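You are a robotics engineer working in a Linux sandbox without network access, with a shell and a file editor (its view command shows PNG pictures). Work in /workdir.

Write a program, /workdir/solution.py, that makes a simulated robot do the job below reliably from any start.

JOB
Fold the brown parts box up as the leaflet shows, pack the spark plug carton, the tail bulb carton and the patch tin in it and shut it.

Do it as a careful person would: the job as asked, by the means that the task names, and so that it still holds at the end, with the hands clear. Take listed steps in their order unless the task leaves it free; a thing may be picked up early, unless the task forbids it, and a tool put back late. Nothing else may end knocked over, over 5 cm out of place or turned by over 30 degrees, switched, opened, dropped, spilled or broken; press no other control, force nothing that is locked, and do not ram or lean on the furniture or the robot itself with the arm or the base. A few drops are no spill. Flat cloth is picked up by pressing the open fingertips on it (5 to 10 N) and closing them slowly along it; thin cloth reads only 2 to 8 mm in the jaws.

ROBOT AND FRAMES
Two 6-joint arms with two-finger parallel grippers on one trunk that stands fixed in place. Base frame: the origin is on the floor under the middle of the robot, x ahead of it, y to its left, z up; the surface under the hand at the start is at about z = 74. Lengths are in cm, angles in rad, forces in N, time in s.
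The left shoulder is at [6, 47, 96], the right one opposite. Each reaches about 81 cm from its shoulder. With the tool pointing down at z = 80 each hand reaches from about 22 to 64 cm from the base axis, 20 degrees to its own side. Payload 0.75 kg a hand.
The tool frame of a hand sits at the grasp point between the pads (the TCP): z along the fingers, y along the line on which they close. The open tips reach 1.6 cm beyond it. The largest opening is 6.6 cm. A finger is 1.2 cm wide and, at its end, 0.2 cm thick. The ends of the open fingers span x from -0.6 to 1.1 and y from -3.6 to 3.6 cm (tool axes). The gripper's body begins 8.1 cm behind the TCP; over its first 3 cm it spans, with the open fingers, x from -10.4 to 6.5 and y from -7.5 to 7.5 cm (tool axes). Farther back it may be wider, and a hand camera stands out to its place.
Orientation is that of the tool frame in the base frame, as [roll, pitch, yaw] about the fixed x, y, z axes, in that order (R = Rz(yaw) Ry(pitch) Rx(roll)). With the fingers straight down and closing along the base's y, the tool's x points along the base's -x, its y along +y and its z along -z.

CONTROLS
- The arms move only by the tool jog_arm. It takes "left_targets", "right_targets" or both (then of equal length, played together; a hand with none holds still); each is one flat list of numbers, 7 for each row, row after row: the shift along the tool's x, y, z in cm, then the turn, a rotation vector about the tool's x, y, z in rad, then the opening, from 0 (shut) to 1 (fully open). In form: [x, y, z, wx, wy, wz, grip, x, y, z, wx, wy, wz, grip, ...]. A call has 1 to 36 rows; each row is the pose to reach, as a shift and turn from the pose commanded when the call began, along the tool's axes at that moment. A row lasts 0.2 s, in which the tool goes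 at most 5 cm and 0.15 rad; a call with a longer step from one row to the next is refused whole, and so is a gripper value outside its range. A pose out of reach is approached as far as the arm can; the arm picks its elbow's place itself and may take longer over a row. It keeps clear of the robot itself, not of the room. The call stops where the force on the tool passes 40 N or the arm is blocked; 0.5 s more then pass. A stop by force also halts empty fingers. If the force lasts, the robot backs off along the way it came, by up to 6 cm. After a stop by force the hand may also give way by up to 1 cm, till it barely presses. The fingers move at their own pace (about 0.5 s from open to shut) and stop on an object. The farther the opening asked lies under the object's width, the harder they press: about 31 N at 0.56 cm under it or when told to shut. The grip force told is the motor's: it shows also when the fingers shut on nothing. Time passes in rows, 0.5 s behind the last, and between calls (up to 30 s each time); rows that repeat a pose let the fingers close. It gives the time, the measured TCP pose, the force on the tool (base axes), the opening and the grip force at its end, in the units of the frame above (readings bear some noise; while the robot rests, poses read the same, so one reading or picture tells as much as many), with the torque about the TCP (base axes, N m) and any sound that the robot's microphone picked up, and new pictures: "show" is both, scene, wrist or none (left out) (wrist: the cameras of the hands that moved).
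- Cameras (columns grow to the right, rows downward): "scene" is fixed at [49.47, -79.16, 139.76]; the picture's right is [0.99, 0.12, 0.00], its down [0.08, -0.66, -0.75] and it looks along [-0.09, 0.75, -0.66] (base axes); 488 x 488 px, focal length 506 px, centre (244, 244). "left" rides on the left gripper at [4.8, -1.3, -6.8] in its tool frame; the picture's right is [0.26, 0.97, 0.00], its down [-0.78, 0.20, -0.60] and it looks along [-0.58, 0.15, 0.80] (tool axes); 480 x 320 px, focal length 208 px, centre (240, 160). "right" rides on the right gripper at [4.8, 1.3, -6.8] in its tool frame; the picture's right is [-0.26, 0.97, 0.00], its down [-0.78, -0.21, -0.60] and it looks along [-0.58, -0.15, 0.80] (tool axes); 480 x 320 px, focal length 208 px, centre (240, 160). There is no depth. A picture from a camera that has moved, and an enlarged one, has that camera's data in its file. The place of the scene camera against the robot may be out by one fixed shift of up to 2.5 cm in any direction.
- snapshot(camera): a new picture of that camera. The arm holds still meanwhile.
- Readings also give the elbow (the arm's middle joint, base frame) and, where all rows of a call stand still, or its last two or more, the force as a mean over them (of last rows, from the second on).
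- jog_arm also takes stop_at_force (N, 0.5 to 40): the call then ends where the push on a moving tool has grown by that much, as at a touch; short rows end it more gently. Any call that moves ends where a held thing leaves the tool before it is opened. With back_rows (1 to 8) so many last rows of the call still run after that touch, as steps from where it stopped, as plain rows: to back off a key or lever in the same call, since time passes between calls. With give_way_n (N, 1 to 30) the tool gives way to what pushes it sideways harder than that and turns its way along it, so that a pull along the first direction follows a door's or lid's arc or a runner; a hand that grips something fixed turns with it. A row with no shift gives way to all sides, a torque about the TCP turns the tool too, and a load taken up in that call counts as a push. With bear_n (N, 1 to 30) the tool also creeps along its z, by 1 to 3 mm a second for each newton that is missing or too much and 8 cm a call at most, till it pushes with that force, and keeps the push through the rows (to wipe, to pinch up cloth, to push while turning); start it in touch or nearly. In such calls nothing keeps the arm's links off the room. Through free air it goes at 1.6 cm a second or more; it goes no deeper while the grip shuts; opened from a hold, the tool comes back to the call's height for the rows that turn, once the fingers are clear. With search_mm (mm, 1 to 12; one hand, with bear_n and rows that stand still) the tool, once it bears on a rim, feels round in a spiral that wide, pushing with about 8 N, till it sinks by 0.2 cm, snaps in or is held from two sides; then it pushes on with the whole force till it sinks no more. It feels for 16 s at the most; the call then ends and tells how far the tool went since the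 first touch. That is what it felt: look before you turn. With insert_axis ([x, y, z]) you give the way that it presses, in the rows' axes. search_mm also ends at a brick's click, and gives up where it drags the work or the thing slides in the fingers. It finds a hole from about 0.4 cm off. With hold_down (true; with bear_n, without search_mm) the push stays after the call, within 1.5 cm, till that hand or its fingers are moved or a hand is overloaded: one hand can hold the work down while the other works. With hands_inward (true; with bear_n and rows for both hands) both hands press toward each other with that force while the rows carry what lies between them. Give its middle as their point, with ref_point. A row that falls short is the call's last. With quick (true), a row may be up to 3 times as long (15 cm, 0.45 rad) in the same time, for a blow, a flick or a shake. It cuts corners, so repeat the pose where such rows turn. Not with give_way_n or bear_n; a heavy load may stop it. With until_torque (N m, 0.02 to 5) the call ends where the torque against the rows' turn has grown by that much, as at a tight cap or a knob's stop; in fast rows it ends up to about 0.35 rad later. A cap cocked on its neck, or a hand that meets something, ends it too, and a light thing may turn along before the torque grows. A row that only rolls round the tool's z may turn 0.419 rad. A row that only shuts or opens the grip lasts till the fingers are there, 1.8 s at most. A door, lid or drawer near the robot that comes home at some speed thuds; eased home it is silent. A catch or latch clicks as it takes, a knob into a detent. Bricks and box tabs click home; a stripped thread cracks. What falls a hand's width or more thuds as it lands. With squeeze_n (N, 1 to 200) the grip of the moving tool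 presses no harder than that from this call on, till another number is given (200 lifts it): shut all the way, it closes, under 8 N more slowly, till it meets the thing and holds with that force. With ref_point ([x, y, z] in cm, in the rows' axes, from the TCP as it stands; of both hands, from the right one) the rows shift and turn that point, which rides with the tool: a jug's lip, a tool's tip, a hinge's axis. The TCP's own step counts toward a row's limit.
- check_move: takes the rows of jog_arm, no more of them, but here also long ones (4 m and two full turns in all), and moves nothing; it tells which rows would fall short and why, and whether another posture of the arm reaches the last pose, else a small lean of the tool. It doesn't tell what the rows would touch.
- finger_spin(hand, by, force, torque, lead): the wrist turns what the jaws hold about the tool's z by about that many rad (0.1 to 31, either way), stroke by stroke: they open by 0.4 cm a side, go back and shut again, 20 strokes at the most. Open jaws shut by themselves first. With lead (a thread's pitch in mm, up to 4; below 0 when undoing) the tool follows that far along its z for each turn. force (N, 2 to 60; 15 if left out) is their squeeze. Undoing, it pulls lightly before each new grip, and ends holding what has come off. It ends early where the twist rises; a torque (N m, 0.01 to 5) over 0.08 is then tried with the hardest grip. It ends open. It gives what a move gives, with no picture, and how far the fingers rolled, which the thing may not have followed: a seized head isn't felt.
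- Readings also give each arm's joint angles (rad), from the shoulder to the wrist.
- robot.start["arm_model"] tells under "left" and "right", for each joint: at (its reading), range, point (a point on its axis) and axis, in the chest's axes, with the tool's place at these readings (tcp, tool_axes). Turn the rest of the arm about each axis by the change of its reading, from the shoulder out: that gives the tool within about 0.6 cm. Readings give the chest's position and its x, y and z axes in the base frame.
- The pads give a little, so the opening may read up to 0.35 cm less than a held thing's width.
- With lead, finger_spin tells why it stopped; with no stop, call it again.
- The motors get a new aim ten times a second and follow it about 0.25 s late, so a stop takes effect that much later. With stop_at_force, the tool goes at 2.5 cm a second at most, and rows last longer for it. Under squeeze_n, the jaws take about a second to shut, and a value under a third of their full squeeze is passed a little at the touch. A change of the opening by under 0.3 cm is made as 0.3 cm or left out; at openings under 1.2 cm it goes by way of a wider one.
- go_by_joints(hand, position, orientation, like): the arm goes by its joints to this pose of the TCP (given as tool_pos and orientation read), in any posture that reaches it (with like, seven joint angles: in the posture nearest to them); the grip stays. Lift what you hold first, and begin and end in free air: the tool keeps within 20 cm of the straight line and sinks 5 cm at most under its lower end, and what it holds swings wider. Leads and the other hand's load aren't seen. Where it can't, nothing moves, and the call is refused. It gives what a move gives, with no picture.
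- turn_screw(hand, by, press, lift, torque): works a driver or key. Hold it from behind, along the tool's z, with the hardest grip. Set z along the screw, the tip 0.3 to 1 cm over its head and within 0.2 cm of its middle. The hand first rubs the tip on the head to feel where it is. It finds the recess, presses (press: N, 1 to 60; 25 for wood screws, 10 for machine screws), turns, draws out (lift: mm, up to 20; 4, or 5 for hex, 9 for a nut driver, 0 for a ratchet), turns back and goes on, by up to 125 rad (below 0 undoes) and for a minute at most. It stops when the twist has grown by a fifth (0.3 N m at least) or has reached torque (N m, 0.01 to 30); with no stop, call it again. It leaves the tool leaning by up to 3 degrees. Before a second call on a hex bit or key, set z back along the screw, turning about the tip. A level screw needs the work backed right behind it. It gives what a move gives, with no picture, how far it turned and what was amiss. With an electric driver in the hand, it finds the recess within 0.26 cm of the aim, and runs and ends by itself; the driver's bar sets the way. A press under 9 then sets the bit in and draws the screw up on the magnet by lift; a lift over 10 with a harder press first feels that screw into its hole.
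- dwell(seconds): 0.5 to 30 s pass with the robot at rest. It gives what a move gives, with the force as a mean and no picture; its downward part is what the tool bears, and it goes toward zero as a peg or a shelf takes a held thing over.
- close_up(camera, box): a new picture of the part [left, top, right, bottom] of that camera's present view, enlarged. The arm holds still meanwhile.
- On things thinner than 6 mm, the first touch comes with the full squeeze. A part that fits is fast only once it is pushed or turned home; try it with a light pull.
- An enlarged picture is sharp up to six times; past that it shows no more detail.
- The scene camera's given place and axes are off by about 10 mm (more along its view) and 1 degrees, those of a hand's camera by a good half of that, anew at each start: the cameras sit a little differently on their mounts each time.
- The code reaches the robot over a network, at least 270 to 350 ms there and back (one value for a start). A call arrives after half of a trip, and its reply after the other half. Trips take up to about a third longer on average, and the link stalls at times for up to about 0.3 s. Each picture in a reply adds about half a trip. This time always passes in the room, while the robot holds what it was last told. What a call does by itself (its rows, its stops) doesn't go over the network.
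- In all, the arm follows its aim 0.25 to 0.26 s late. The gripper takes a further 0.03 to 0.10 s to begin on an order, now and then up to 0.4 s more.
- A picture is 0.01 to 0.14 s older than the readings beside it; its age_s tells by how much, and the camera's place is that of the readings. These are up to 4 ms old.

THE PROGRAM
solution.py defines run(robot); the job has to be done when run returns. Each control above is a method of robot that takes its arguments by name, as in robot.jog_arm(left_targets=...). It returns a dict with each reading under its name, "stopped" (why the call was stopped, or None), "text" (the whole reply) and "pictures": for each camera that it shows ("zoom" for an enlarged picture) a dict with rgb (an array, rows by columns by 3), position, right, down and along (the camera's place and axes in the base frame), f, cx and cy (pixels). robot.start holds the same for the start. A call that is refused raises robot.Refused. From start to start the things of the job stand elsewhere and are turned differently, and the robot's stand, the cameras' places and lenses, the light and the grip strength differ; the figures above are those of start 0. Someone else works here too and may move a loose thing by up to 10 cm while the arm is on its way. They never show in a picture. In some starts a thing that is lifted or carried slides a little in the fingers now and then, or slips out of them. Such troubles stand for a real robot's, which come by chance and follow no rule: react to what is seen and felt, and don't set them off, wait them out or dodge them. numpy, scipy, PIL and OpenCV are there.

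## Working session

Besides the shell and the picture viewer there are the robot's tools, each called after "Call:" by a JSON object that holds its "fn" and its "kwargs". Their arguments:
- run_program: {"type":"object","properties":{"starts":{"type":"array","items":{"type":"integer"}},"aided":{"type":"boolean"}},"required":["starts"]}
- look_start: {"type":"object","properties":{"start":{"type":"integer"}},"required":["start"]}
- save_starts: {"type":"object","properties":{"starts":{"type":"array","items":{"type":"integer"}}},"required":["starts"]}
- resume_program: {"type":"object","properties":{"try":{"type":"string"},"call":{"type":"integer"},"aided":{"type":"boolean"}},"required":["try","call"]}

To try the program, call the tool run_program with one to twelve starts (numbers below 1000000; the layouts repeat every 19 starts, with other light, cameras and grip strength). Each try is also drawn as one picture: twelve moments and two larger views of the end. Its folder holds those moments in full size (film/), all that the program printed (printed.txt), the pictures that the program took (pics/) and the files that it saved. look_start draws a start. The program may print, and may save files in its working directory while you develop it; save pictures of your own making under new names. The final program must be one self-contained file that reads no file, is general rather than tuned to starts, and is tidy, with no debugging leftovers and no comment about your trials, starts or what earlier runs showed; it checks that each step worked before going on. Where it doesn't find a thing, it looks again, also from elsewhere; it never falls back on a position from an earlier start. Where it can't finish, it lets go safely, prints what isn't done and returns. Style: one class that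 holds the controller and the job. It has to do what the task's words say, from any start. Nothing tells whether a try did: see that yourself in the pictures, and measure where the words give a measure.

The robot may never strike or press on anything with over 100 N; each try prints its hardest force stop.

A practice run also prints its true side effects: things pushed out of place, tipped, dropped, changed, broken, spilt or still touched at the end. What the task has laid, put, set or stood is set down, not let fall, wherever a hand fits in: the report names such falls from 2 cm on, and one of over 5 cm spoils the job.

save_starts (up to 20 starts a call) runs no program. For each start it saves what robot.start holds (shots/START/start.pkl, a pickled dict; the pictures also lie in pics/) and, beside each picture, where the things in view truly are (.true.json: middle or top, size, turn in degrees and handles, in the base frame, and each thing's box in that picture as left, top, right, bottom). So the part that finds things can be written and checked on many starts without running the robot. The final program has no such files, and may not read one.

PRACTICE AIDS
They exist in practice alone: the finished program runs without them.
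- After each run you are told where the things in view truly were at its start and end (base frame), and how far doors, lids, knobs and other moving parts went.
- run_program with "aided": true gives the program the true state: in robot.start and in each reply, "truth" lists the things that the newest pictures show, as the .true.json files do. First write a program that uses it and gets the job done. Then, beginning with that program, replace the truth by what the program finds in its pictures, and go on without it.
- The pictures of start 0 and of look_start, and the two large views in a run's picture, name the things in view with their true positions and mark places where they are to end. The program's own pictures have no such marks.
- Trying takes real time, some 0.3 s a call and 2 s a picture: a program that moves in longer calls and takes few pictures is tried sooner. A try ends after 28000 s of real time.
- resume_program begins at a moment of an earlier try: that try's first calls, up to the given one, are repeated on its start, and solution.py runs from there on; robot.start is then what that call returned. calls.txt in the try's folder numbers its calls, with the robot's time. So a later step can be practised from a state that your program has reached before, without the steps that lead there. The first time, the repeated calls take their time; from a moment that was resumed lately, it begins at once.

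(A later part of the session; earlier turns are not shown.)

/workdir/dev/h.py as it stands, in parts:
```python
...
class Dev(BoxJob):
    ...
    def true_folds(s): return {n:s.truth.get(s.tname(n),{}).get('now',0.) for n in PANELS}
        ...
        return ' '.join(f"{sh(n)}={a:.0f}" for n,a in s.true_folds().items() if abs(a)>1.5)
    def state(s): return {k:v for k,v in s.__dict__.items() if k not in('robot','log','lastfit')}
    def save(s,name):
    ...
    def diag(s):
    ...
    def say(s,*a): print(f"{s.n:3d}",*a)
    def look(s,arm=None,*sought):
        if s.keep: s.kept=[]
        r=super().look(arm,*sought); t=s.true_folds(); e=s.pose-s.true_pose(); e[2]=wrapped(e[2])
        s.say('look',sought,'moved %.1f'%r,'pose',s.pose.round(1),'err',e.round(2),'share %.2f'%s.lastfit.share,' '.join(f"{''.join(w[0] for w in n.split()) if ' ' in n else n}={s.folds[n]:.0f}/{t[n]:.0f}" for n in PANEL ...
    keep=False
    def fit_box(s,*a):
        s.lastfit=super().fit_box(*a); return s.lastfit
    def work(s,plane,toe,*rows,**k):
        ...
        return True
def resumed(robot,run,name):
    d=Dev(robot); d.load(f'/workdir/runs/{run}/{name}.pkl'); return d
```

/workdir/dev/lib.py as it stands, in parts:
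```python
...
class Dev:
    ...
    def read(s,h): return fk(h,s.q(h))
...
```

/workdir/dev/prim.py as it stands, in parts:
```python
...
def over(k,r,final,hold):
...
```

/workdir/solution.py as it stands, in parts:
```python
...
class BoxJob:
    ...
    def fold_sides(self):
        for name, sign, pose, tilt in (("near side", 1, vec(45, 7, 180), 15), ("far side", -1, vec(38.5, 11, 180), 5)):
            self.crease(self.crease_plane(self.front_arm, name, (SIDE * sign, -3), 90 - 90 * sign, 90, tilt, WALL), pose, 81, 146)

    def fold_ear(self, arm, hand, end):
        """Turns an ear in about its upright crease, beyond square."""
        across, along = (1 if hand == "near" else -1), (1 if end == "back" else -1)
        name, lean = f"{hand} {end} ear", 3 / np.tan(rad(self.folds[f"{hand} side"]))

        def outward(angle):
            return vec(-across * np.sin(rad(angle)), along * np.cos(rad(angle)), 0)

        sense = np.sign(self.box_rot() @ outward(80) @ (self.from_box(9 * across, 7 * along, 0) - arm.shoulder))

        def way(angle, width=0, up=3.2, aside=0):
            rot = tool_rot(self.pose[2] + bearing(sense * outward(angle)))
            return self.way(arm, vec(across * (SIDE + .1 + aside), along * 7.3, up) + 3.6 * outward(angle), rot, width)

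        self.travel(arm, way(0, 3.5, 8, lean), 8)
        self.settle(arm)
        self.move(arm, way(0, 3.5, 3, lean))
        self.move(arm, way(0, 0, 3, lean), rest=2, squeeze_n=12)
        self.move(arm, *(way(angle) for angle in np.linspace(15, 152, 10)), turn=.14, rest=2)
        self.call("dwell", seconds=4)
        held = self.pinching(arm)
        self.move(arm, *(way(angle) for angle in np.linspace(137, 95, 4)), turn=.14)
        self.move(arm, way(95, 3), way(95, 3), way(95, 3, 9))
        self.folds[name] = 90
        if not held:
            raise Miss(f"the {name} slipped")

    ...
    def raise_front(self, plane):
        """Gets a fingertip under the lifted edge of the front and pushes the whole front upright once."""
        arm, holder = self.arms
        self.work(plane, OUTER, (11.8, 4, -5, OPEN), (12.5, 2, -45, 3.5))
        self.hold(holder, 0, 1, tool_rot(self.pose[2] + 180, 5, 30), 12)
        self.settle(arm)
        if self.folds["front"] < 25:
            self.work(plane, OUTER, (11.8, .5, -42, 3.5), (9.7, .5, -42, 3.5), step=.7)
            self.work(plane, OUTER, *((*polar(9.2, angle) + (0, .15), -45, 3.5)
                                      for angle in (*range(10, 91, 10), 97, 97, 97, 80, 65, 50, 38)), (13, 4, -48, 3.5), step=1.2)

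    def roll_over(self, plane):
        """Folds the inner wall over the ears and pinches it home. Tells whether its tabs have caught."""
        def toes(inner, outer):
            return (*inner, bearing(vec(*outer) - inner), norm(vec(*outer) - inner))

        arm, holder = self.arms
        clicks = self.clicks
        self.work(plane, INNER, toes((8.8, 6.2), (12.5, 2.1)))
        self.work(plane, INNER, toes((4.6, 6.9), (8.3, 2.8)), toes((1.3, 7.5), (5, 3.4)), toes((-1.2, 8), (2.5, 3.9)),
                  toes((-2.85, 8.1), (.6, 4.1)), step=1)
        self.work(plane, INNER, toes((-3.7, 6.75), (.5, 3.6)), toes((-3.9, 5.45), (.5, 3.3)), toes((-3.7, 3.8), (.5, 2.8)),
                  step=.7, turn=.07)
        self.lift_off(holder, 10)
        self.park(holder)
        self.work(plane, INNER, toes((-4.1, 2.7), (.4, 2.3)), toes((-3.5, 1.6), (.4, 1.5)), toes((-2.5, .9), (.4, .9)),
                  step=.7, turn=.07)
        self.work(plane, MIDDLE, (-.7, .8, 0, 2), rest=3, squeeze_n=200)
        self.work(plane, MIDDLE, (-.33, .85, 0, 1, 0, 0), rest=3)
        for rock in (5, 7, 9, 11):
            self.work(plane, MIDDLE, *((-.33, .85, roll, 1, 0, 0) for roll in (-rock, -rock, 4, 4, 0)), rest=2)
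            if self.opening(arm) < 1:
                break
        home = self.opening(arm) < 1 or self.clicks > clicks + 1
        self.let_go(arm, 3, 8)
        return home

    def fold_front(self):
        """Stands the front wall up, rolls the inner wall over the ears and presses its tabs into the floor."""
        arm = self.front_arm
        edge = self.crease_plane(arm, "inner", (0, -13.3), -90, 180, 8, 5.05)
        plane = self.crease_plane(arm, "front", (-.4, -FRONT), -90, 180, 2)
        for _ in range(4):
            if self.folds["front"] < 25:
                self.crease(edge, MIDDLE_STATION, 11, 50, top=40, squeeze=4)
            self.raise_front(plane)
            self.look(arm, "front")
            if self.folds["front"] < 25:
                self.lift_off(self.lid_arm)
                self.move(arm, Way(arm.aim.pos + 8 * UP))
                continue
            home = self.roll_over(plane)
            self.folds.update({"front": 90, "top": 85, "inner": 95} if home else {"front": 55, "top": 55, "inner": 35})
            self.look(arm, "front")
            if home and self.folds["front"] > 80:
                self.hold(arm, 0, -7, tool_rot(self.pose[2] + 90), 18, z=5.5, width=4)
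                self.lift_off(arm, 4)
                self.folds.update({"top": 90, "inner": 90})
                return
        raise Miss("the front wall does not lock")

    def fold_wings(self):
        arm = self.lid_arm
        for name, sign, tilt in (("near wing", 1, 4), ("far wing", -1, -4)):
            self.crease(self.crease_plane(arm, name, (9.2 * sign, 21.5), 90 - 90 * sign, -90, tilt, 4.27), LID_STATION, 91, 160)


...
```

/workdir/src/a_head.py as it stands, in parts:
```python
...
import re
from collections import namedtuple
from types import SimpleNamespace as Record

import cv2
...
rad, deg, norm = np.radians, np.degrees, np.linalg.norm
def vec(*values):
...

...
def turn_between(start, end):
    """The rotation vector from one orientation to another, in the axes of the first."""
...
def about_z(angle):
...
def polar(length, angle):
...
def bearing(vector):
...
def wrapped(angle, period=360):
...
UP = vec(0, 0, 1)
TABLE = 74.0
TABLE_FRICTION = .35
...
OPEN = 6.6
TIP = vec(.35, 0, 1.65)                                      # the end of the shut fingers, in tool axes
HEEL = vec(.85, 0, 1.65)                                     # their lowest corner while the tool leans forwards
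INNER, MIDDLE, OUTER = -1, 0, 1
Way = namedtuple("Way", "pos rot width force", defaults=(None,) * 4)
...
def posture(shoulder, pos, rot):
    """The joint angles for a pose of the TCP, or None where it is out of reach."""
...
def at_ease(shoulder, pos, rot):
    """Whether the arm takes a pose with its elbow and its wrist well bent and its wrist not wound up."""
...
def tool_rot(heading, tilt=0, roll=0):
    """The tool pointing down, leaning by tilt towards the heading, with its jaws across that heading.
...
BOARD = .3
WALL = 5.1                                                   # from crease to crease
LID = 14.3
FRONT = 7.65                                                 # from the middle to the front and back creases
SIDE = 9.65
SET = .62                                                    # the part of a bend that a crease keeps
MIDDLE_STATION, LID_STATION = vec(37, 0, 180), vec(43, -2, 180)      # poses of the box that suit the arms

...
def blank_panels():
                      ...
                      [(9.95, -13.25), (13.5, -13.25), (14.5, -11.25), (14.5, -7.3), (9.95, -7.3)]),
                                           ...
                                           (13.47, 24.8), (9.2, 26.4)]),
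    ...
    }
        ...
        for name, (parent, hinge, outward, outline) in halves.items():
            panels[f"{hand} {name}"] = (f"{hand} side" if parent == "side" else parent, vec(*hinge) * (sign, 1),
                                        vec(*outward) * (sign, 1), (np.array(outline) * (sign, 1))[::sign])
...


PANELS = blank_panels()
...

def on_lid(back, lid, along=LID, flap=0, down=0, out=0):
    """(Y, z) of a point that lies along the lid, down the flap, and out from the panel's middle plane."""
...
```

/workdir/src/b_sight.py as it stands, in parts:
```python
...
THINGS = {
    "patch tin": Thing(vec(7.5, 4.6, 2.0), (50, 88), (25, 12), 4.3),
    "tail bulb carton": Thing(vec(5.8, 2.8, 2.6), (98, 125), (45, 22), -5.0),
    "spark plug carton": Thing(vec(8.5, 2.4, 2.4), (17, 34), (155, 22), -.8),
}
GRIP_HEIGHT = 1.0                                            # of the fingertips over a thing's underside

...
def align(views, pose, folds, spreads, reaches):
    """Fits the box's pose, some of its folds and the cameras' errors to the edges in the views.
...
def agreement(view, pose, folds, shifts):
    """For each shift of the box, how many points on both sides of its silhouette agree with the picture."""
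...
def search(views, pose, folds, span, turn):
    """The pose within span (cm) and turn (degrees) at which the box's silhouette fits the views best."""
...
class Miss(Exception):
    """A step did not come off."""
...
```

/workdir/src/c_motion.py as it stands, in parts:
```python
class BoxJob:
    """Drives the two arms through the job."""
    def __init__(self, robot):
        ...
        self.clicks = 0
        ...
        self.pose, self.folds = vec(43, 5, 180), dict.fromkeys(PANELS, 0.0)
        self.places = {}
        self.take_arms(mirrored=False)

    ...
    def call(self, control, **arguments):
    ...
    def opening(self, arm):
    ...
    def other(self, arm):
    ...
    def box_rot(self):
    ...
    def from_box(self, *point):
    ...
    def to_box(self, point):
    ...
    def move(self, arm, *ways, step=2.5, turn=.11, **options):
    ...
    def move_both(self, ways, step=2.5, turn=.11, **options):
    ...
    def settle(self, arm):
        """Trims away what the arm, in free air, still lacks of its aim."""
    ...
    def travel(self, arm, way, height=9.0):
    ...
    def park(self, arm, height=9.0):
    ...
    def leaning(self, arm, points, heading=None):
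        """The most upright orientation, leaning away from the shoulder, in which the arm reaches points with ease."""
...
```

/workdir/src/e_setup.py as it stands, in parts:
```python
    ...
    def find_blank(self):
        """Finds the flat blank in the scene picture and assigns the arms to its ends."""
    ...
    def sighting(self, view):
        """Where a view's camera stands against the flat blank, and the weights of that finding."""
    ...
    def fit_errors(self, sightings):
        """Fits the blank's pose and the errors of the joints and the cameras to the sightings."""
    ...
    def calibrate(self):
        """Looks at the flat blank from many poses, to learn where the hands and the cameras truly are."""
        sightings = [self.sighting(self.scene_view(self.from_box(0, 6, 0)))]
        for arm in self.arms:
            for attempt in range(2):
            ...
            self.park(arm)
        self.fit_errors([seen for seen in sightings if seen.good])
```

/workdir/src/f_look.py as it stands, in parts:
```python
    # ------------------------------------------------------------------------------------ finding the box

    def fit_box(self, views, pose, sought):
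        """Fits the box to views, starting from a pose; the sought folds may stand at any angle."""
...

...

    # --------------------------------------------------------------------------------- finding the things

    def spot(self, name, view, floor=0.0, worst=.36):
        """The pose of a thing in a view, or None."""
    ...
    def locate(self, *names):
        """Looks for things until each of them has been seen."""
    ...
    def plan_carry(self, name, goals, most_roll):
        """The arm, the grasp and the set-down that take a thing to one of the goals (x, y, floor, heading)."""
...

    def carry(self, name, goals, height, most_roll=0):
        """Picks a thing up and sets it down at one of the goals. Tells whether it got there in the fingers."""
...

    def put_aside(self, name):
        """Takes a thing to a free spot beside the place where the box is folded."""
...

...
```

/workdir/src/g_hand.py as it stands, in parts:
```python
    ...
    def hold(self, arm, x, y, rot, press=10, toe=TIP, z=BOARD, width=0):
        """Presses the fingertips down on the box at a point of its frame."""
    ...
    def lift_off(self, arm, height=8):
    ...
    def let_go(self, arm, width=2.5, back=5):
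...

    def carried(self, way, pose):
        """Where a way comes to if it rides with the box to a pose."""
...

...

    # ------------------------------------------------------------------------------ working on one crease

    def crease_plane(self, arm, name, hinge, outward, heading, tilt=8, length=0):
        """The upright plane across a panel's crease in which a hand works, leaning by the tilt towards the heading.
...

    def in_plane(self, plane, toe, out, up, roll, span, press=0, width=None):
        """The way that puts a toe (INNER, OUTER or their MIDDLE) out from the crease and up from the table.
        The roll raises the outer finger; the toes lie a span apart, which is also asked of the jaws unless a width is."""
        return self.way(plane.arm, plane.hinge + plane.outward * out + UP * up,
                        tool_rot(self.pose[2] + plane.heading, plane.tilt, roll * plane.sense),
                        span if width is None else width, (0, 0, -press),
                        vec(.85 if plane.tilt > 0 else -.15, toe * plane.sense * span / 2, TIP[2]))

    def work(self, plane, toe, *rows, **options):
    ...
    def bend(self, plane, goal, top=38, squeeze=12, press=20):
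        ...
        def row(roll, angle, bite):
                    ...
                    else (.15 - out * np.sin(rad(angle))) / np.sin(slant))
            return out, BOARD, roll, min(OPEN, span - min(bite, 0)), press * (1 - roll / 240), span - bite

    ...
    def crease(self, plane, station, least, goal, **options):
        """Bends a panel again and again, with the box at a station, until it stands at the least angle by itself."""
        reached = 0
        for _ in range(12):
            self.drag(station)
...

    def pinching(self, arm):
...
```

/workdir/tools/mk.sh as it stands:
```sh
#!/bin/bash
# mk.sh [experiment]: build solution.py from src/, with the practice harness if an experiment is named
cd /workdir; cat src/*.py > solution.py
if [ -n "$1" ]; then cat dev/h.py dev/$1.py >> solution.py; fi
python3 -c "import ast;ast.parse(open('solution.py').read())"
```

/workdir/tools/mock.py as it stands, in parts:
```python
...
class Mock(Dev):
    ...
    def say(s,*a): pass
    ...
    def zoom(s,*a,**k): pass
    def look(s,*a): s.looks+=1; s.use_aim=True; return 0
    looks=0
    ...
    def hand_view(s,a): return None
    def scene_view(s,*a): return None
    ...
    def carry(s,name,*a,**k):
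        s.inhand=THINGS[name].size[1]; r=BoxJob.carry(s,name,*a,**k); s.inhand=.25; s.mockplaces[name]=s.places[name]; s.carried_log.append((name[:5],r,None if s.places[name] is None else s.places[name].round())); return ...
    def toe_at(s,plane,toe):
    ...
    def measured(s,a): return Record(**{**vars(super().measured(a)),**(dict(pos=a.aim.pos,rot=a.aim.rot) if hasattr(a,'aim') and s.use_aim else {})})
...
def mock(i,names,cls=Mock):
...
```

```bash
cd /workdir; python3 - <<'E'
import re
def sub(f,a,b,n=1):
    t=open(f).read(); assert t.count(a)>=1,(f,a); open(f,'w').write(t.replace(a,b) if n==0 else t.replace(a,b,n))
# head
sub('src/a_head.py','from collections import namedtuple\n','from collections import namedtuple\nfrom contextlib import suppress\n')
sub('src/a_head.py','SET = .62 ','RIM_HEIGHT = 5.45\nSET = .62 ')
sub('src/a_head.py','''def on_lid(back''','''def carried(way, start, end):
    """Where a way comes to if it rides with the box from one pose to another."""
    turn = about_z(rad(end[2] - start[2]))
    return Way(vec(*end[:2], 0) + turn @ (way.pos - vec(*start[:2], 0)), turn @ way.rot)


def on_lid(back''')
# look
t=open('src/f_look.py').read()
a=t.index('    def fit_box'); b=t.index('    # --------------------------------------------------------------------------------- finding the things')
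t=t[:a]+'''    def fit_box(self, views, pose, folds, sought=()):
        """Fits the box to views, starting from a pose and folds; the sought folds may stand at any angle."""
        folds = dict(folds)
        for name in sought:
            folds[name] = max(range(0, 141, 7), key=lambda angle: sum(
                agreement(view, pose, {**folds, name: angle}, np.zeros((1, 3)))[0] for view in views))
        loose = {name: 6.0 for name, panel in PANELS.items()
                 if name in sought or folds[name] > 3 or ("ear" in name and folds[panel.parent] > 60)}
        cameras = [vec(.04, .04, .04, .002, .002, .002) if view.arm else vec(.2, .2, .2, .001, .001, .001) for view in views]
        return align(views, pose, folds, (vec(2, 2, 5), loose, cameras), (1.4, .8, .4, .25))

    def look(self, arm=None, *sought, guesses=({},)):
        """Finds the box anew, with the scene camera and with a hand's camera, and tells how far it has moved.
        The guesses are the ways in which its folds may have changed."""
        def best(fits):
            return max(fits, key=lambda fit: fit.matched * fit.share ** 3)

        views = [self.scene_view(self.from_box(0, 5, 3))] + [self.hand_view(arm) for arm in [arm] if arm]
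        guesses = [{**self.folds, **guess} for guess in guesses]
        fit = best(self.fit_box(views, self.pose, folds, some) for folds in guesses for some in {(), sought})
        if fit.share < .75:
            wide = views + [self.scene_view(), *(self.hand_view(other) for other in self.arms if other is not arm)]
            poses = [search(wide, self.pose, folds, 12, 30) for folds in guesses]
            views[0] = self.scene_view(vec(*poses[0][:2], TABLE + 3), 34)
            fit = best([fit, *(self.fit_box(views, pose, folds, some)
                               for pose, folds in zip(poses, guesses) for some in {(), sought})])
        if fit.share < .5:
            raise Miss("the box is not seen")
        moved = norm(fit.pose[:2] - self.pose[:2]) + 10 * abs(rad(fit.pose[2] - self.pose[2]))
        self.pose, self.folds = fit.pose, fit.folds
        return moved

'''+t[b:]
a=t.index('    def carry(self'); b=t.index('    def put_aside')
t=t[:a]+'''    def approach(self, name, goals, most_roll):
        """Brings a hand over a thing and sees that it still lies there. Returns the plan to carry it, or None."""
        for _ in range(4):
            self.locate(name)
            expected, plan = self.places[name], self.plan_carry(name, goals, most_roll)
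            if plan is None:
                return None
            arm = plan.arm
            self.park(self.other(arm))
            self.travel(arm, Way(plan.grasp.pos + 7 * UP, plan.grasp.rot, OPEN))
            self.settle(arm)
            place = self.places[name] = self.spot(name, self.hand_view(arm))
            if place is not None and norm(place[:2] - expected[:2]) < 2 and abs(wrapped(place[2] - expected[2], 180)) < 20:
                plan = self.plan_carry(name, goals, most_roll)
                if plan and plan.arm is arm and norm(turn_between(arm.aim.rot, plan.grasp.rot)) < .5:
                    return plan
        return None

    def carry(self, name, goals, height, most_roll=0, into_box=False):
        """Picks a thing up and sets it down at one of the goals. Tells whether it got there in the fingers."""
        plan = self.approach(name, goals, most_roll)
        if plan is None:
            return False
        arm, goal, breadth = plan.arm, plan.goal, THINGS[name].size[1]

        def held():
            return abs(self.opening(arm) - breadth) < .6

        def set_down(way):
            self.move(arm, Way(way.pos + height * UP, way.rot), step=2)
            self.settle(arm)
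            self.move(arm, Way(way.pos + UP), Way(way.pos - .1 * UP), step=.8, rest=2)
            if held():
                self.places[name] = vec(*(way.pos + way.rot @ TIP)[:2], bearing(way.rot[:, 1]) + 90)

        self.move(arm, Way(plan.grasp.pos + 2.6 * UP, plan.grasp.rot, min(OPEN, breadth + 2.6)))
        self.settle(arm)
        self.move(arm, plan.grasp, step=1)
        self.move(arm, Way(width=0), rest=3, squeeze_n=7)
        self.places[name] = None
        try:
            if held():
                self.move(arm, Way(plan.grasp.pos + height * UP), Way(goal.pos + height * UP, goal.rot), step=2)
            if held() and into_box:
                before = self.pose
                self.look(arm)
                goal = carried(goal, before, self.pose)
            if held():
                set_down(goal)
        except Miss:
            self.move(arm, Way(vec(*arm.aim.pos[:2], goal.pos[2] + height)))
            set_down(plan.grasp)
            raise
        finally:
            self.move(arm, Way(width=breadth + .9), rest=3)
            self.move(arm, Way(vec(*arm.aim.pos[:2], TABLE + 11)), step=1.5)
        return self.places[name] is not None

'''+t[b:]
open('src/f_look.py','w').write(t)
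# hand
t=open('src/g_hand.py').read()
a=t.index('    def carried(self'); b=t.index('    # ------------------------------------------------------------------------------ working on one crease')
t=t[:a]+'''    def drag_flat(self, path, press=6):
        """Draws the box, with its lid laid out flat, along a path of poses under two pressing fingertips."""
        plans = []
        for arm, y in zip(self.arms, (-1, 22)):
            x = min(range(-4, 5, 2), key=lambda x: abs(self.from_box(x, y, 0)[0] - 38))
            points = [carried(Way(self.from_box(x, y, BOARD), np.eye(3)), self.pose, pose).pos for pose in path]
            rot = self.leaning(arm, points, 0)
            self.hold(arm, x, y, rot, press, HEEL)
            plans.append([Way(end - rot @ HEEL, force=press * (TABLE_FRICTION * (end - start) / norm(end - start) - UP))
                          for start, end in zip(points, points[1:])])
        self.move_both(plans, step=5, rest=3)
        self.move_both([[Way(force=-press * UP), Way(force=np.zeros(3)), Way(arm.aim.pos + 10 * UP, width=OPEN)]
                        for arm in self.arms])

    def drag_by_wall(self, path):
        """Draws the box along a path of poses by its locked front wall."""
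        arm = self.front_arm
        self.park(self.lid_arm, 12)
        walls = [carried(Way(self.from_box(0, -7.3, 3.4), np.eye(3)), self.pose, pose).pos for pose in path]
        rot = next(rot for rot in (tool_rot(self.pose[2] + 180, tilt) for tilt in range(8, 49, 5))
                   if posture(arm.shoulder, walls[0] - rot @ TIP * 1.6, rot) is not None or True)
        self.travel(arm, self.way(arm, (0, -7.3, 8), rot, 4))
        self.settle(arm)
        self.move(arm, self.way(arm, (0, -7.3, 3.4), rot))
        self.move(arm, Way(width=0), rest=2, squeeze_n=12)
        self.move(arm, *(carried(arm.aim, self.pose, pose) for pose in path[1:]), step=1.5, turn=.06, rest=2)
        self.let_go(arm, 3, 7)

    def drag(self, goal):
        """Brings the box to a pose."""
        for _ in range(5):
            change = vec(*(goal - self.pose)[:2], wrapped(goal[2] - self.pose[2]))
            if norm(change[:2]) < 1.5 and abs(change[2]) < 4:
                return
            path = self.pose + np.outer(np.linspace(0, 1, 9), change)
            (self.drag_by_wall if self.locked else self.drag_flat)(path)
            self.pose = path[-1]
            self.look(self.front_arm)
        raise Miss("the box could not be drawn into place")

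'''+t[b:]
t=t.replace('''        walls = [carried(Way(self.from_box(0, -7.3, 3.4), np.eye(3)), self.pose, pose).pos for pose in path]
        rot = next(rot for rot in (tool_rot(self.pose[2] + 180, tilt) for tilt in range(8, 49, 5))
                   if posture(arm.shoulder, walls[0] - rot @ TIP * 1.6, rot) is not None or True)
''','''        for tilt in range(8, 49, 5):
            rot = tool_rot(self.pose[2] + 180, tilt)
            ways = [carried(self.way(arm, (0, -7.3, 3.4), rot), self.pose, pose) for pose in path]
            if all(at_ease(arm.shoulder, way.pos + up * UP, way.rot) for way in ways for up in (0, 6)):
                break
''').replace('''        self.move(arm, self.way(arm, (0, -7.3, 3.4), rot))
''','''        self.move(arm, ways[0])
''').replace("self.move(arm, *(carried(arm.aim, self.pose, pose) for pose in path[1:]), step=1.5, turn=.06, rest=2)","self.move(arm, *ways[1:], step=1.5, turn=.06, rest=2)")
t=t.replace('def in_plane(self, plane, toe, out, up, roll, span, press=0, width=None):','def in_plane(self, plane, toe, out, up, roll, span, press=0, push=0, width=None):')
t=t.replace('''which is also asked of the jaws unless a width is."""''','''which is also asked of the jaws unless a width is.
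        The hand presses downwards and pushes inwards."""''')
t=t.replace("span if width is None else width, (0, 0, -press),","span if width is None else width, -press * UP - push * plane.outward,")
t=t.replace("press * (1 - roll / 240), span - bite","press * (1 - roll / 240), 0, span - bite")
t=t.replace('''    def drag_flat(''','''    def withdraw(self):
        """Lets go of the box and takes both hands away from it."""
        for arm in self.arms:
            with suppress(Miss, self.robot.Refused):
                if arm.aim.pos[2] < TABLE + 22:
                    self.let_go(arm, min(OPEN, self.opening(arm) + 1.5), 6)
            with suppress(Miss, self.robot.Refused):
                self.park(arm, 20)

    def drag_flat(''')
open('src/g_hand.py','w').write(t)
sub('src/c_motion.py','        self.places = {}\n','        self.places, self.packed, self.locked = {}, set(), False\n')
sub('src/e_setup.py','''        sightings = [self.sighting(self.scene_view(self.from_box(0, 6, 0)))]
''','''        self.find_blank()
        self.look()
        sightings = [self.sighting(self.scene_view(self.from_box(0, 6, 0)))]
''')
sub('src/e_setup.py','''        self.fit_errors([seen''','''        if self.look() > .5:
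            raise Miss("the box was moved while it was being measured")
        self.fit_errors([seen''')
E
cat > src/h_job.py <<'E'
    # ------------------------------------------------------------------------------------ folding the tray

    def fold_sides(self):
        for name, sign, pose, tilt in (("near side", 1, vec(45, 7, 180), 15), ("far side", -1, vec(38.5, 11, 180), 5)):
            plane = self.crease_plane(self.front_arm, name, (SIDE * sign, -3), 90 - 90 * sign, 90, tilt, WALL)
            self.crease(plane, pose, 88.5, 150)

    def fold_ear(self, arm, hand, end):
        """Turns an ear in about its upright crease, beyond square. Tells whether it stayed in the fingers."""
        across, along = (1 if hand == "near" else -1), (1 if end == "back" else -1)
        start, lean = self.folds[f"{hand} {end} ear"], 3 / np.tan(rad(self.folds[f"{hand} side"]))

        def outward(angle):
            return vec(-across * np.sin(rad(angle)), along * np.cos(rad(angle)), 0)

        sense = np.sign(self.box_rot() @ outward(80) @ (self.from_box(9 * across, 7 * along, 0) - arm.shoulder))

        def way(angle, width=0, up=3.2, aside=0):
            rot = tool_rot(self.pose[2] + bearing(sense * outward(angle)))
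            return self.way(arm, vec(across * (SIDE + .1 + aside), along * 7.3, up) + 3.6 * outward(angle), rot, width)

        self.travel(arm, way(start, 3.5, 8, lean), 8)
        self.settle(arm)
        self.move(arm, way(start, 3.5, 3, lean))
        self.move(arm, way(start, 0, 3, lean), rest=2, squeeze_n=12)
        if not self.pinching(arm):
            self.let_go(arm, 3.5, 6)
            return False
        self.move(arm, *(way(angle) for angle in np.linspace(start + 15, 152, 10)), turn=.14, rest=2)
        self.call("dwell", seconds=4)
        held = self.pinching(arm)
        self.move(arm, *(way(angle) for angle in np.linspace(137, 95, 4)), turn=.14)
        self.move(arm, way(95, 3), way(95, 3), way(95, 3, 9))
        return held

    def fold_ears(self):
        for arm, end, held in ((self.front_arm, "front", 20), (self.lid_arm, "back", -15)):
            holder = self.other(arm)
            self.drag(MIDDLE_STATION)
            self.hold(holder, 0, held, self.leaning(holder, [self.from_box(0, held, 0)]), toe=HEEL)
            for hand in ("near", "far"):
                name = f"{hand} {end} ear"
                for attempt in range(4):
                    if self.look(arm, *[name] * bool(attempt)) > 3:
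                        raise Miss("the box has moved")
                    if self.folds[name] > 80:
                        break
                    if self.fold_ear(arm, hand, end):
                        self.folds[name] = 88
                        break
                else:
                    raise Miss(f"the {name} slips")
            self.lift_off(holder)
        self.park(self.lid_arm)
        self.look(self.front_arm)

    def raise_front(self, plane):
        """Gets a fingertip under the lifted edge of the front and pushes the whole front upright once."""
        arc = [(*polar(9.2, angle) + (0, .15), -45, 3.5) for angle in (*range(10, 91, 10), 97, 97, 97, 80, 65, 50, 38)]
        self.work(plane, OUTER, (12.5, 2, -45, 3.5))
        self.settle(plane.arm)
        self.work(plane, OUTER, (11.8, .5, -42, 3.5), (9.7, .5, -42, 3.5), step=.7)
        self.work(plane, OUTER, *arc, (13, 4, -48, 3.5), step=1.2)

    def toes(self, plane, *pairs, **options):
        """Leads the inner and the outer toe through pairs of places."""
        self.work(plane, INNER, *((*inner, bearing(vec(*outer) - inner), norm(vec(*outer) - inner))
                                  for inner, outer in pairs), **options)

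    def roll_over(self, plane):
        """Stands the front wall up with the outer finger while the inner one folds the inner wall over the ears."""
        if self.folds["top"] + self.folds["inner"] < 60:
            arc = [(polar(9, angle), polar(9, angle) + (3.7, -4.1)) for angle in (37, 50, 60, 70, 80, 90, 100)]
        else:
            arc = [((6, 8.9), (10.1, 4)), ((2.9, 8.9), (7, 4)), ((-.1, 8), (4, 3.1)), ((-1.5, 8.3), (2.6, 3.4))]
        self.toes(plane, arc[0])
        self.settle(plane.arm)
        self.toes(plane, *arc[1:], step=1)
        self.toes(plane, ((-2.85, 8.1), (.6, 4.1)), ((-3.7, 6.75), (.5, 3.6)), ((-3.9, 5.45), (.5, 3.3)),
                  ((-3.7, 3.8), (.5, 2.8)), step=.7, turn=.07)
        self.lift_off(self.lid_arm, 10)
        self.park(self.lid_arm)
        self.toes(plane, ((-4.1, 2.7), (.4, 2.3)), ((-3.5, 1.6), (.4, 1.5)), ((-2.5, .9), (.4, .9)), step=.7, turn=.07)

    def seat_tabs(self, plane):
        """Pinches the doubled wall and rocks it until both tabs click into the floor. Tells whether they have."""
        clicks = self.clicks
        self.work(plane, MIDDLE, (-.7, .8, 0, 2), rest=3, squeeze_n=200)
        self.work(plane, MIDDLE, (-.33, .85, 0, 1, 0, 0, 0), rest=3)
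        for rock in (5, 6, 7, 8, 9, 10):
            if self.clicks >= clicks + 2:
                break
            for roll, press in ((-rock, 0), (rock, 8)):
                self.work(plane, MIDDLE, (-.33, .85, roll, 1, press, 0, 0), rest=2)
        self.work(plane, MIDDLE, (-.33, .9, 0, 1, 0, 0, 0))
        if self.clicks >= clicks + 2:
            self.let_go(plane.arm, 3, 8)
            return True
        self.toes(plane, ((-2.5, .9), (.4, .9)), ((-4.3, 2), (.8, 2)), ((-5, 6), (1.5, 5)), ((-3, 12), (3.5, 11)), step=1)
        return False

    def fold_front(self):
        """Stands the front wall up, rolls the inner wall over the ears and locks its tabs in the floor."""
        arm, holder = self.arms
        edge = self.crease_plane(arm, "inner", (0, -13.3), -90, 180, 8, 5.05)
        plane = self.crease_plane(arm, "front", (-.4, -FRONT), -90, 180, 2)
        for _ in range(5):
            if self.folds["front"] < 25:
                self.crease(edge, MIDDLE_STATION, 11, 50, top=40, squeeze=4)
            self.drag(MIDDLE_STATION)
            self.travel(arm, self.in_plane(plane, OUTER, 13, 8, -25, 5), 12 if self.folds["front"] > 25 else 8)
            self.hold(holder, 0, 1, tool_rot(self.pose[2] + 180, 5, 30), 12)
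            if self.folds["front"] < 25:
                self.raise_front(plane)
            self.look(arm, "front")
            if self.folds["front"] < 25:
                self.withdraw()
                continue
            self.roll_over(plane)
            clicked = self.seat_tabs(plane)
            self.look(arm, guesses=[{"front": front, "top": top, "inner": inner} for front, top, inner in (
                (90, 88, 92), (55, 55, 35), (45, 35, 65), (85, 75, 45))])
            if clicked and self.folds["front"] > 80:
                self.folds.update(front=90, top=90, inner=90)
                self.locked = True
                return
        raise Miss("the front wall does not lock")

    def fold_lid_flaps(self):
        arm = self.lid_arm
        for name, sign, tilt in (("near wing", 1, 4), ("far wing", -1, -4)):
            self.crease(self.crease_plane(arm, name, (9.2 * sign, 21.5), 90 - 90 * sign, -90, tilt, 4.27), LID_STATION, 91, 160)
        self.crease(self.crease_plane(arm, "flap", (0, 27.05), 90, 180, 3, 4.4), LID_STATION, 44, 92)

    # ----------------------------------------------------------------------------------------------- packing

    def in_slot(self, name):
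        """Whether a thing lies in its place in the box."""
        place = self.places[name]
        return (place is not None and norm(self.to_box(vec(*place[:2], TABLE))[:2] - (THINGS[name].slot, SLOT_Y)) < 1.5
                and abs(wrapped(place[2] - self.pose[2] - 90, 180)) < 20)

    def pack(self):
        for name, thing in THINGS.items():
            for _ in range(5):
                if name in self.packed:
                    break
                self.drag(MIDDLE_STATION)
                self.locate(name)
                goals = [(*self.from_box(thing.slot, SLOT_Y, 0)[:2], BOARD, self.pose[2] + 90)]
                plan = self.plan_carry(name, goals, 0)
                if plan is None:
                    self.put_aside(name)
                elif self.carry(name, goals, 6.7, into_box=True):
                    seen = self.spot(name, self.hand_view(plan.arm), BOARD)
                    self.places[name] = self.places[name] if seen is None else seen
                    if self.in_slot(name):
                        self.packed.add(name)
            if name not in self.packed:
                raise Miss(f"the {name} could not be packed")

    # ---------------------------------------------------------------------------------------------- shutting

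    def behind_lid(self, plane, back, lid, out=.35, press=0, push=0):
        """The way that sets the shut fingers against the lid's outside, nearer to its crease as it comes over."""
        along = np.interp(back + lid, (90, 112), (12.5, 4))
        return self.in_plane(plane, MIDDLE, *on_lid(back, lid, along, out=out), -45, 0, press, push)

    def lift_lid(self, plane):
        """Lifts the lid by its flap, so that a finger finds room under it afterwards."""
        arm, (back, lid, flap) = plane.arm, (self.folds[name] for name in ("back", "lid", "flap"))

        def row(back, flap, down=2.9, width=0):
            return *on_lid(back, lid, LID, flap, down), back + lid + flap - 90, width

        self.travel(arm, self.in_plane(plane, MIDDLE, *row(back, flap, 6.5, 3)))
        self.settle(arm)
        self.work(plane, MIDDLE, row(back, flap, 2.9, 3), step=1)
        self.work(plane, MIDDLE, row(back, flap), rest=2, squeeze_n=20)
        if self.pinching(arm):
            self.work(plane, MIDDLE, *(row(angle, np.interp(angle, (0, 30), (flap, 40))) for angle in (10, 20, 30, 45, 62)),
                      step=1.5, rest=3)
            self.work(plane, MIDDLE, row(45, 45), row(30, flap), step=1.5)
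        self.let_go(arm, 3, 5)

    def raise_lid(self, plane):
        """Bends the back wall upright once, so that it stays half way up."""
        arm, holder = plane.arm, self.front_arm
        self.hold(holder, 1.2, -4.3, tool_rot(self.pose[2] + 180, 8, -8), 13)
        for _ in range(4):
            if self.look(arm, "back") > 3:
                raise Miss("the box has moved")
            if self.folds["back"] + self.folds["lid"] > 10:
                break
            self.lift_lid(plane)
        else:
            raise Miss("the lid does not come up")
        back, lid = self.folds["back"], self.folds["lid"]
        edge = on_lid(back, lid)
        self.travel(arm, self.in_plane(plane, MIDDLE, edge[0] + 8, edge[1] + 2, -40, 0), 12)
        self.work(plane, MIDDLE, (edge[0] + 4, edge[1] - 2.2, -45, 0), (*on_lid(back, lid, 12.5, out=1.6), -45, 0), step=1.5)
        self.move(arm, *(self.behind_lid(plane, angle, 0) for angle in np.linspace(back + 5, 90, 9)), step=1.5, rest=4)
        self.move(arm, *(self.behind_lid(plane, angle, 0) for angle in (80, 70, 60, 50, 40, 32)), step=1.5)
        self.lift_off(holder, 9)
        self.folds.update(back=41, lid=2)

    def lower_lid(self, plane):
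        """Brings the back wall upright and the lid more than half way down, and keeps it there."""
        arm, holder = plane.arm, self.front_arm
        self.hold(holder, 0, -7.3, tool_rot(self.pose[2] + 90, 45), 12, HEEL, RIM_HEIGHT, 6)
        back, lid = self.folds["back"], self.folds["lid"]
        start = self.behind_lid(plane, back, lid, 2.5)
        if norm(start.pos - arm.aim.pos) > 6:
            self.travel(arm, start._replace(pos=start.pos + 9 * self.box_rot()[:, 1]), 12)
        self.move(arm, start)
        self.settle(arm)
        self.move(arm, *(self.behind_lid(plane, angle, lid) for angle in np.linspace(back + 5, 90, 6)),
                  *(self.behind_lid(plane, 90, angle, .3, *polar(4.5, 90 - angle))
                    for angle in np.linspace(lid + 8, 54, 7)), step=1.2, rest=3)
        self.move(holder, Way(force=np.zeros(3)), *(self.way(holder, (0, y, z), holder.aim.rot, toe=HEEL)
                                                     for y, z in ((-11, 9), (-14, 14))))
        self.folds.update(back=90, lid=54)

    def tuck(self, plane):
        """Lowers the lid with one hand while the other bends the flap in behind the front wall."""
        arm = self.front_arm
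        front = self.crease_plane(arm, "flap", (0, 0), -90, 180)

        def on_flap(lid, flap, out=.2, push=0):
            y, z = on_lid(90, lid, LID, flap, 2.6, out)
            return self.in_plane(front, OUTER, -y, z, -40, 4.2, 0, push)

        self.work(front, OUTER, (13, 17, -40, 4.2))
        self.look(arm, "lid")
        lid, flap = self.folds["lid"] + self.folds["back"] - 90, self.folds["flap"]
        self.move(arm, on_flap(lid, flap, 3))
        self.settle(arm)
        self.move(arm, on_flap(lid, flap + 3), step=.8)
        lag = np.clip(54 - lid, -8, 8)
        path = [(max(angle, lid), max(bend, flap + 5), push) for angle, bend, push in (
            (58, 70, 1.5), (62, 84, 3), (65, 98, 4), (68, 110, 4.5), (70.5, 115, 4.5), (73, 112, 4.5), (75, 108, 4))]
        fine = [np.array(a) + (np.array(b) - a) * part for a, b in zip([(lid, flap + 3, 0), *path], path)
                for part in (1 / 3, 2 / 3, 1)]
        self.move_both([[on_flap(angle, bend, push=push) for angle, bend, push in fine],
                        [self.behind_lid(plane, 90, angle + lag, .3, 4 + push, max(push, 2.5)) for angle, _, push in fine]],
                       rest=2)
        self.move_both([[self.in_plane(front, OUTER, out, up, -40, 4.2) for out, up in ((7, 6.7), (8.5, 7), (11, 9), (12, 13))],
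                        [self.behind_lid(plane, 90, angle + lag, .3, 8, 2) for angle in (77, 80, 83, 86)]], step=3, rest=3)
        self.move(plane.arm, Way(force=np.zeros(3)))
        self.work(plane, MIDDLE, (8, 11, -45, 0), (20, 14, -45, 0))

    def press_lid(self):
        """Presses the lid's front edge down level with the rim."""
        arm = self.front_arm
        front = self.crease_plane(arm, "lid", (0, 0), -90, 180)
        self.work(front, MIDDLE, (8, 14, -10, 0), (5, 10.5, -10, 0))
        self.settle(arm)
        self.work(front, MIDDLE, (5, 7, -10, 0, 1), (5, RIM_HEIGHT + .2, -10, 0, 2), step=.5, rest=3)
        self.work(front, MIDDLE, (5, 8, -10, 0), (9, 14, -10, OPEN))

    def is_shut(self):
        return self.folds["back"] > 83 and abs(self.folds["back"] + self.folds["lid"] - 180) < 4

    def shut(self):
        plane = self.crease_plane(self.lid_arm, "lid", (0, 0), 90, 180, 3)
        guesses = [{"back": 88, "lid": lid, "flap": 90} for lid in (80, 90)] + [
            {"back": back, "lid": lid, "flap": 55} for back, lid in ((50, 35), (60, 42), (72, 50))]
        for _ in range(8):
            if self.is_shut():
                return
            if self.folds["lid"] > 68:
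                self.press_lid()
                self.look(self.front_arm, guesses=guesses)
                continue
            self.drag(SHUT_STATION)
            if self.folds["back"] < 30:
                self.raise_lid(plane)
                self.look(self.front_arm, "back")
                continue
            self.lower_lid(plane)
            self.tuck(plane)
            self.look(self.front_arm, guesses=guesses)
        raise Miss("the lid does not stay shut")

    # --------------------------------------------------------------------------------------------- the job

    def attempt(self, step):
        """Does a step, beginning it anew after a mishap. Returns what is still amiss, if anything."""
        for again in range(3):
            try:
                if again and step != self.calibrate:
                    self.look(None, *self.in_hand)
                return step()
            except (Miss, self.robot.Refused) as mishap:
                trouble = str(mishap)
                self.withdraw()
        return trouble

    def run(self):
        steps = {"finding the box": self.calibrate, "clearing room": self.clear_table, "the sides": self.fold_sides,
                 "the ears": self.fold_ears, "the front wall": self.fold_front, "the lid's flaps": self.fold_lid_flaps,
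                 "packing": self.pack, "shutting": self.shut}
        for index, step in enumerate(steps.values()):
            trouble = self.attempt(step)
            if trouble:
                print(f"Stopped because {trouble}. Not done: {', '.join(list(steps)[index:])}.")
                return
        for arm in self.arms:
            self.park(arm, 12)
        print("The box is folded, packed and shut.")


def run(robot):
    BoxJob(robot).run()
E
python3 - <<'E'
def sub(f,a,b):
    t=open(f).read(); assert a in t,(f,a); open(f,'w').write(t.replace(a,b,1))
sub('/workdir/src/a_head.py','MIDDLE_STATION, LID_STATION = vec(37, 0, 180), vec(43, -2, 180)      # poses of the box that suit the arms','MIDDLE_STATION, LID_STATION, SHUT_STATION = vec(37, 0, 180), vec(43, -2, 180), vec(41, 0, 180)     # poses of the box')
sub('/workdir/src/b_sight.py','GRIP_HEIGHT = 1.0 ','SLOT_Y = 1.4\nGRIP_HEIGHT = 1.0 ')
sub('/workdir/src/c_motion.py','{}, set(), False\n','{}, set(), False\n        self.in_hand = ()\n')
sub('/workdir/src/g_hand.py','        reached = 0\n','        reached, self.in_hand = 0, (plane.name,)\n')
E
cat tools/lay.py
```

```text
exec(open('/workdir/tools/off.py').read())
import json
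def layout(i):
    T=[]
    for f in glob.glob(f'/workdir/shots/{i}/pics/*.true.json'):
        tr=json.load(open(f)); T+=tr if isinstance(tr,list) else tr['things']
    d=Dev(Fake(start(i))); d.note({'truth':T})
    if abs(wrapped(d.true_pose()[2]))<90: d.take_arms(True)
    d.pose=d.true_pose(); m=d.mirror[1]
    return d,{n:vec(d.truth[n]['centre'][0],d.truth[n]['centre'][1]*m,d.truth[n]['yaw']*m) for n in THINGS if n in d.truth}
if __name__=='__main__':
  for i in range(19):
    d,it=layout(i); s=f'{i:2d} {"M" if d.mirror[1]<0 else " "} {d.pose.round()}'
    for n,p in it.items():
        sh=vec(6,47*np.sign(p[1])); s+=f' | {n[:5]} ({p[0]:.0f},{p[1]:.0f}) r{norm(p[:2]-sh):.0f} a{wrapped(p[2]-bearing(p[:2]-sh),180):.0f}'
    print(s)
  print([ (k,v) for k,v in d.truth['patch tin'].items()])
```

```bash
cd /workdir; python3 - <<'E'
def sub(f,a,b):
    t=open(f).read(); assert a in t,(f,a); open(f,'w').write(t.replace(a,b,1))
sub('src/c_motion.py','        self.in_hand = ()\n','')
sub('src/g_hand.py','        reached, self.in_hand = 0, (plane.name,)\n','        reached = 0\n')
sub('src/h_job.py','''                if again and step != self.calibrate:
                    self.look(None, *self.in_hand)
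                return step()
''','''                if again:
                    with suppress(Miss):
                        self.look()
                return step()
''')
sub('src/h_job.py','''                for attempt in range(4):
                    if self.look(arm, *[name] * bool(attempt)) > 3:
                        raise Miss("the box has moved")
                    if self.folds[name] > 80:
                        break
                    if self.fold_ear(arm, hand, end):
                        self.folds[name] = 88
                        break
                else:
''','''                for _ in range(4):
                    if self.folds[name] > 80:
                        break
                    if self.look(arm, name) > 4:
                        raise Miss("the box has moved")
                    if self.fold_ear(arm, hand, end):
                        self.folds[name] = 88
                else:
''')
sub('src/h_job.py','''        for _ in range(5):
            if self.folds["front"] < 25:
                self.crease''','''        guesses = [{}] + [{"front": front, "top": top, "inner": inner}
                          for front, top, inner in ((90, 88, 92), (55, 55, 35), (45, 35, 65), (85, 75, 45))]
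        self.look(arm, guesses=guesses)
        for _ in range(5):
            if self.folds["front"] < 25:
                self.crease''')
sub('src/h_job.py','''            self.look(arm, guesses=[{"front": front, "top": top, "inner": inner} for front, top, inner in (
                (90, 88, 92), (55, 55, 35), (45, 35, 65), (85, 75, 45))])
''','''            self.look(arm, guesses=guesses[1:])
''')
sub('src/h_job.py','''        self.park(self.lid_arm)
        self.look(self.front_arm)

    def raise_front''','''        self.park(self.lid_arm)

    def raise_front''')
sub('src/h_job.py','''        for _ in range(8):
            if self.is_shut():''','''        self.look(self.front_arm, guesses=[{}, *guesses])
        for _ in range(8):
            if self.is_shut():''')
# harness
t=open('dev/h.py').read()
t=t.replace("def look(s,arm=None,*sought):\n        if s.keep: s.kept=[]\n        r=super().look(arm,*sought);","def look(s,arm=None,*sought,**k):\n        s.fits=[]; r=super().look(arm,*sought,**k); s.lastfit=next(f for f in s.fits if f.pose is s.pose);")
t=t.replace("s.lastfit=super().fit_box(*a); return s.lastfit","f=super().fit_box(*a); s.fits.append(f); return f")
t=t.replace("not in('robot','log','lastfit')","not in('robot','log','lastfit','fits')")
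t=t.replace("""'share %.2f'%s.lastfit.share,""","""'share %.2f'%s.lastfit.share,[round(float(f.share),2) for f in s.fits] if len(s.fits)>2 else '',""")
t=t.replace("""def resumed(""","""    def move_both(s,*a,**k):
        super().move_both(*a,**k)
        if s.verbose and s.locked: s.say('    both',*[(s.to_box(m.pos+m.rot@arm.toe),(vec(*s.reply[arm.name+'_force'])*s.mirror@s.box_rot()).round().astype(int)) for arm in s.arms for m in [s.measured(arm)]],s.diag())
    def withdraw(s):
        s.say('WITHDRAW',s.diag()); traceback.print_exc(file=sys.stdout,limit=-3); super().withdraw()
    def ang(s):
        sh=lambda n:''.join(w[0] for w in n.split()) if ' ' in n else n
        return ' '.join(f"{sh(n)}={a:.0f}" for n,a in s.true_folds().items() if abs(a)>1.5 and not(s.locked and n not in('back','lid','flap','near wing','far wing') and abs(a-90)<6))
def resumed(""")
open('dev/h.py','w').write(t)
t=open('tools/mock.py').read()
t=t.replace("def look(s,*a): s.looks+=1; s.use_aim=True; return 0","def look(s,*a,**k): s.looks+=1; s.use_aim=True; return 0\n    def seat_tabs(s,p): s.clicks-=0; super().seat_tabs(p); s.folds.update(front=90); return True\n    def lift_lid(s,p): super().lift_lid(p); s.folds['back']=15\n    def tuck(s,p): super().tuck(p); s.folds['lid']=84\n    def press_lid(s): super().press_lid(); s.folds['lid']=90")
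t=t.replace("s.inhand=THINGS[name].size[1]; r=","s.inhand=THINGS[name].size[1]; s.use_aim=True; r=")
open('tools/mock.py','w').write(t)
E
cat tools/off.py | head -20; tools/mk.sh x2; python3 tools/mock.py '[11,0,2]' 'clear_table fold_sides fold_ears fold_front fold_lid_flaps pack shut' -c
```

```text
# offline helpers
import glob
exec(''.join(open(f).read() for f in sorted(glob.glob('/workdir/src/*.py')))+open('/workdir/dev/h.py').read())
class Fake:
    def __init__(s,start): s.start=start
def start(i): return pickle.load(open(f'/workdir/shots/{i}/start.pkl','rb'))
11 t=899 calls 299 looks 45 0 [] [('tail ', True, array([ 50.,  47., 180.])), ('near side', 42), ('near side', 70), ('near side', 141), ('near side', 150), ('far side', 42), ('far side', 70), ('far side', 141), ('far side', 150), ('inner', 45), ('near wing', 50), ('near wing', 88), ('near wing', 157), ('far wing', 50), ('far wing', 88), ('far wing', 157), ('flap', 49), ('flap', 84), ('patch', True, array([ 33.,  -1., 270.])), ('tail ', True, array([42., -1., 90.])), ('spark', True, array([38., -1., 90.]))]
0 t=938 calls 317 looks 46 0 [] [('spark', True, array([ 44.,  47., 180.])), ('tail ', True, array([ 54.,  47., 180.])), ('near side', 42), ('near side', 70), ('near side', 141), ('near side', 150), ('far side', 42), ('far side', 70), ('far side', 141), ('far side', 150), ('inner', 45), ('near wing', 50), ('near wing', 88), ('near wing', 157), ('far wing', 50), ('far wing', 88), ('far wing', 157), ('flap', 49), ('flap', 84), ('patch', True, array([ 33.,  -1., 270.])), ('tail ', True, array([42., -1., 90.])), ('spark', True, array([38., -1., 90.]))]
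2 t=947 calls 318 looks 46 0 [] [('spark', True, array([ 35., -47., 180.])), ('patch', True, array([ 44.,  47., 180.])), ('near side', 42), ('near side', 70), ('near side', 141), ('near side', 150), ('far side', 42), ('far side', 70), ('far side', 141), ('far side', 150), ('inner', 45), ('near wing', 50), ('near wing', 88), ('near wing', 157), ('far wing', 50), ('far wing', 88), ('far wing', 157), ('flap', 49), ('flap', 84), ('patch', True, array([33., -1., 90.])), ('tail ', True, array([ 42.,  -1., 270.])), ('spark', True, array([ 38.,  -1., 270.]))]
```

```bash
cd /workdir; cat > dev/x2.py <<'E'
def run(robot):
    d=Dev(robot); d.verbose=False
    if d.steps('calibrate clear_table fold_sides fold_ears'):
        d.verbose=True; d.steps('fold_front fold_lid_flaps pack shut')
E
tools/mk.sh x2
```

```text
(no output)
```

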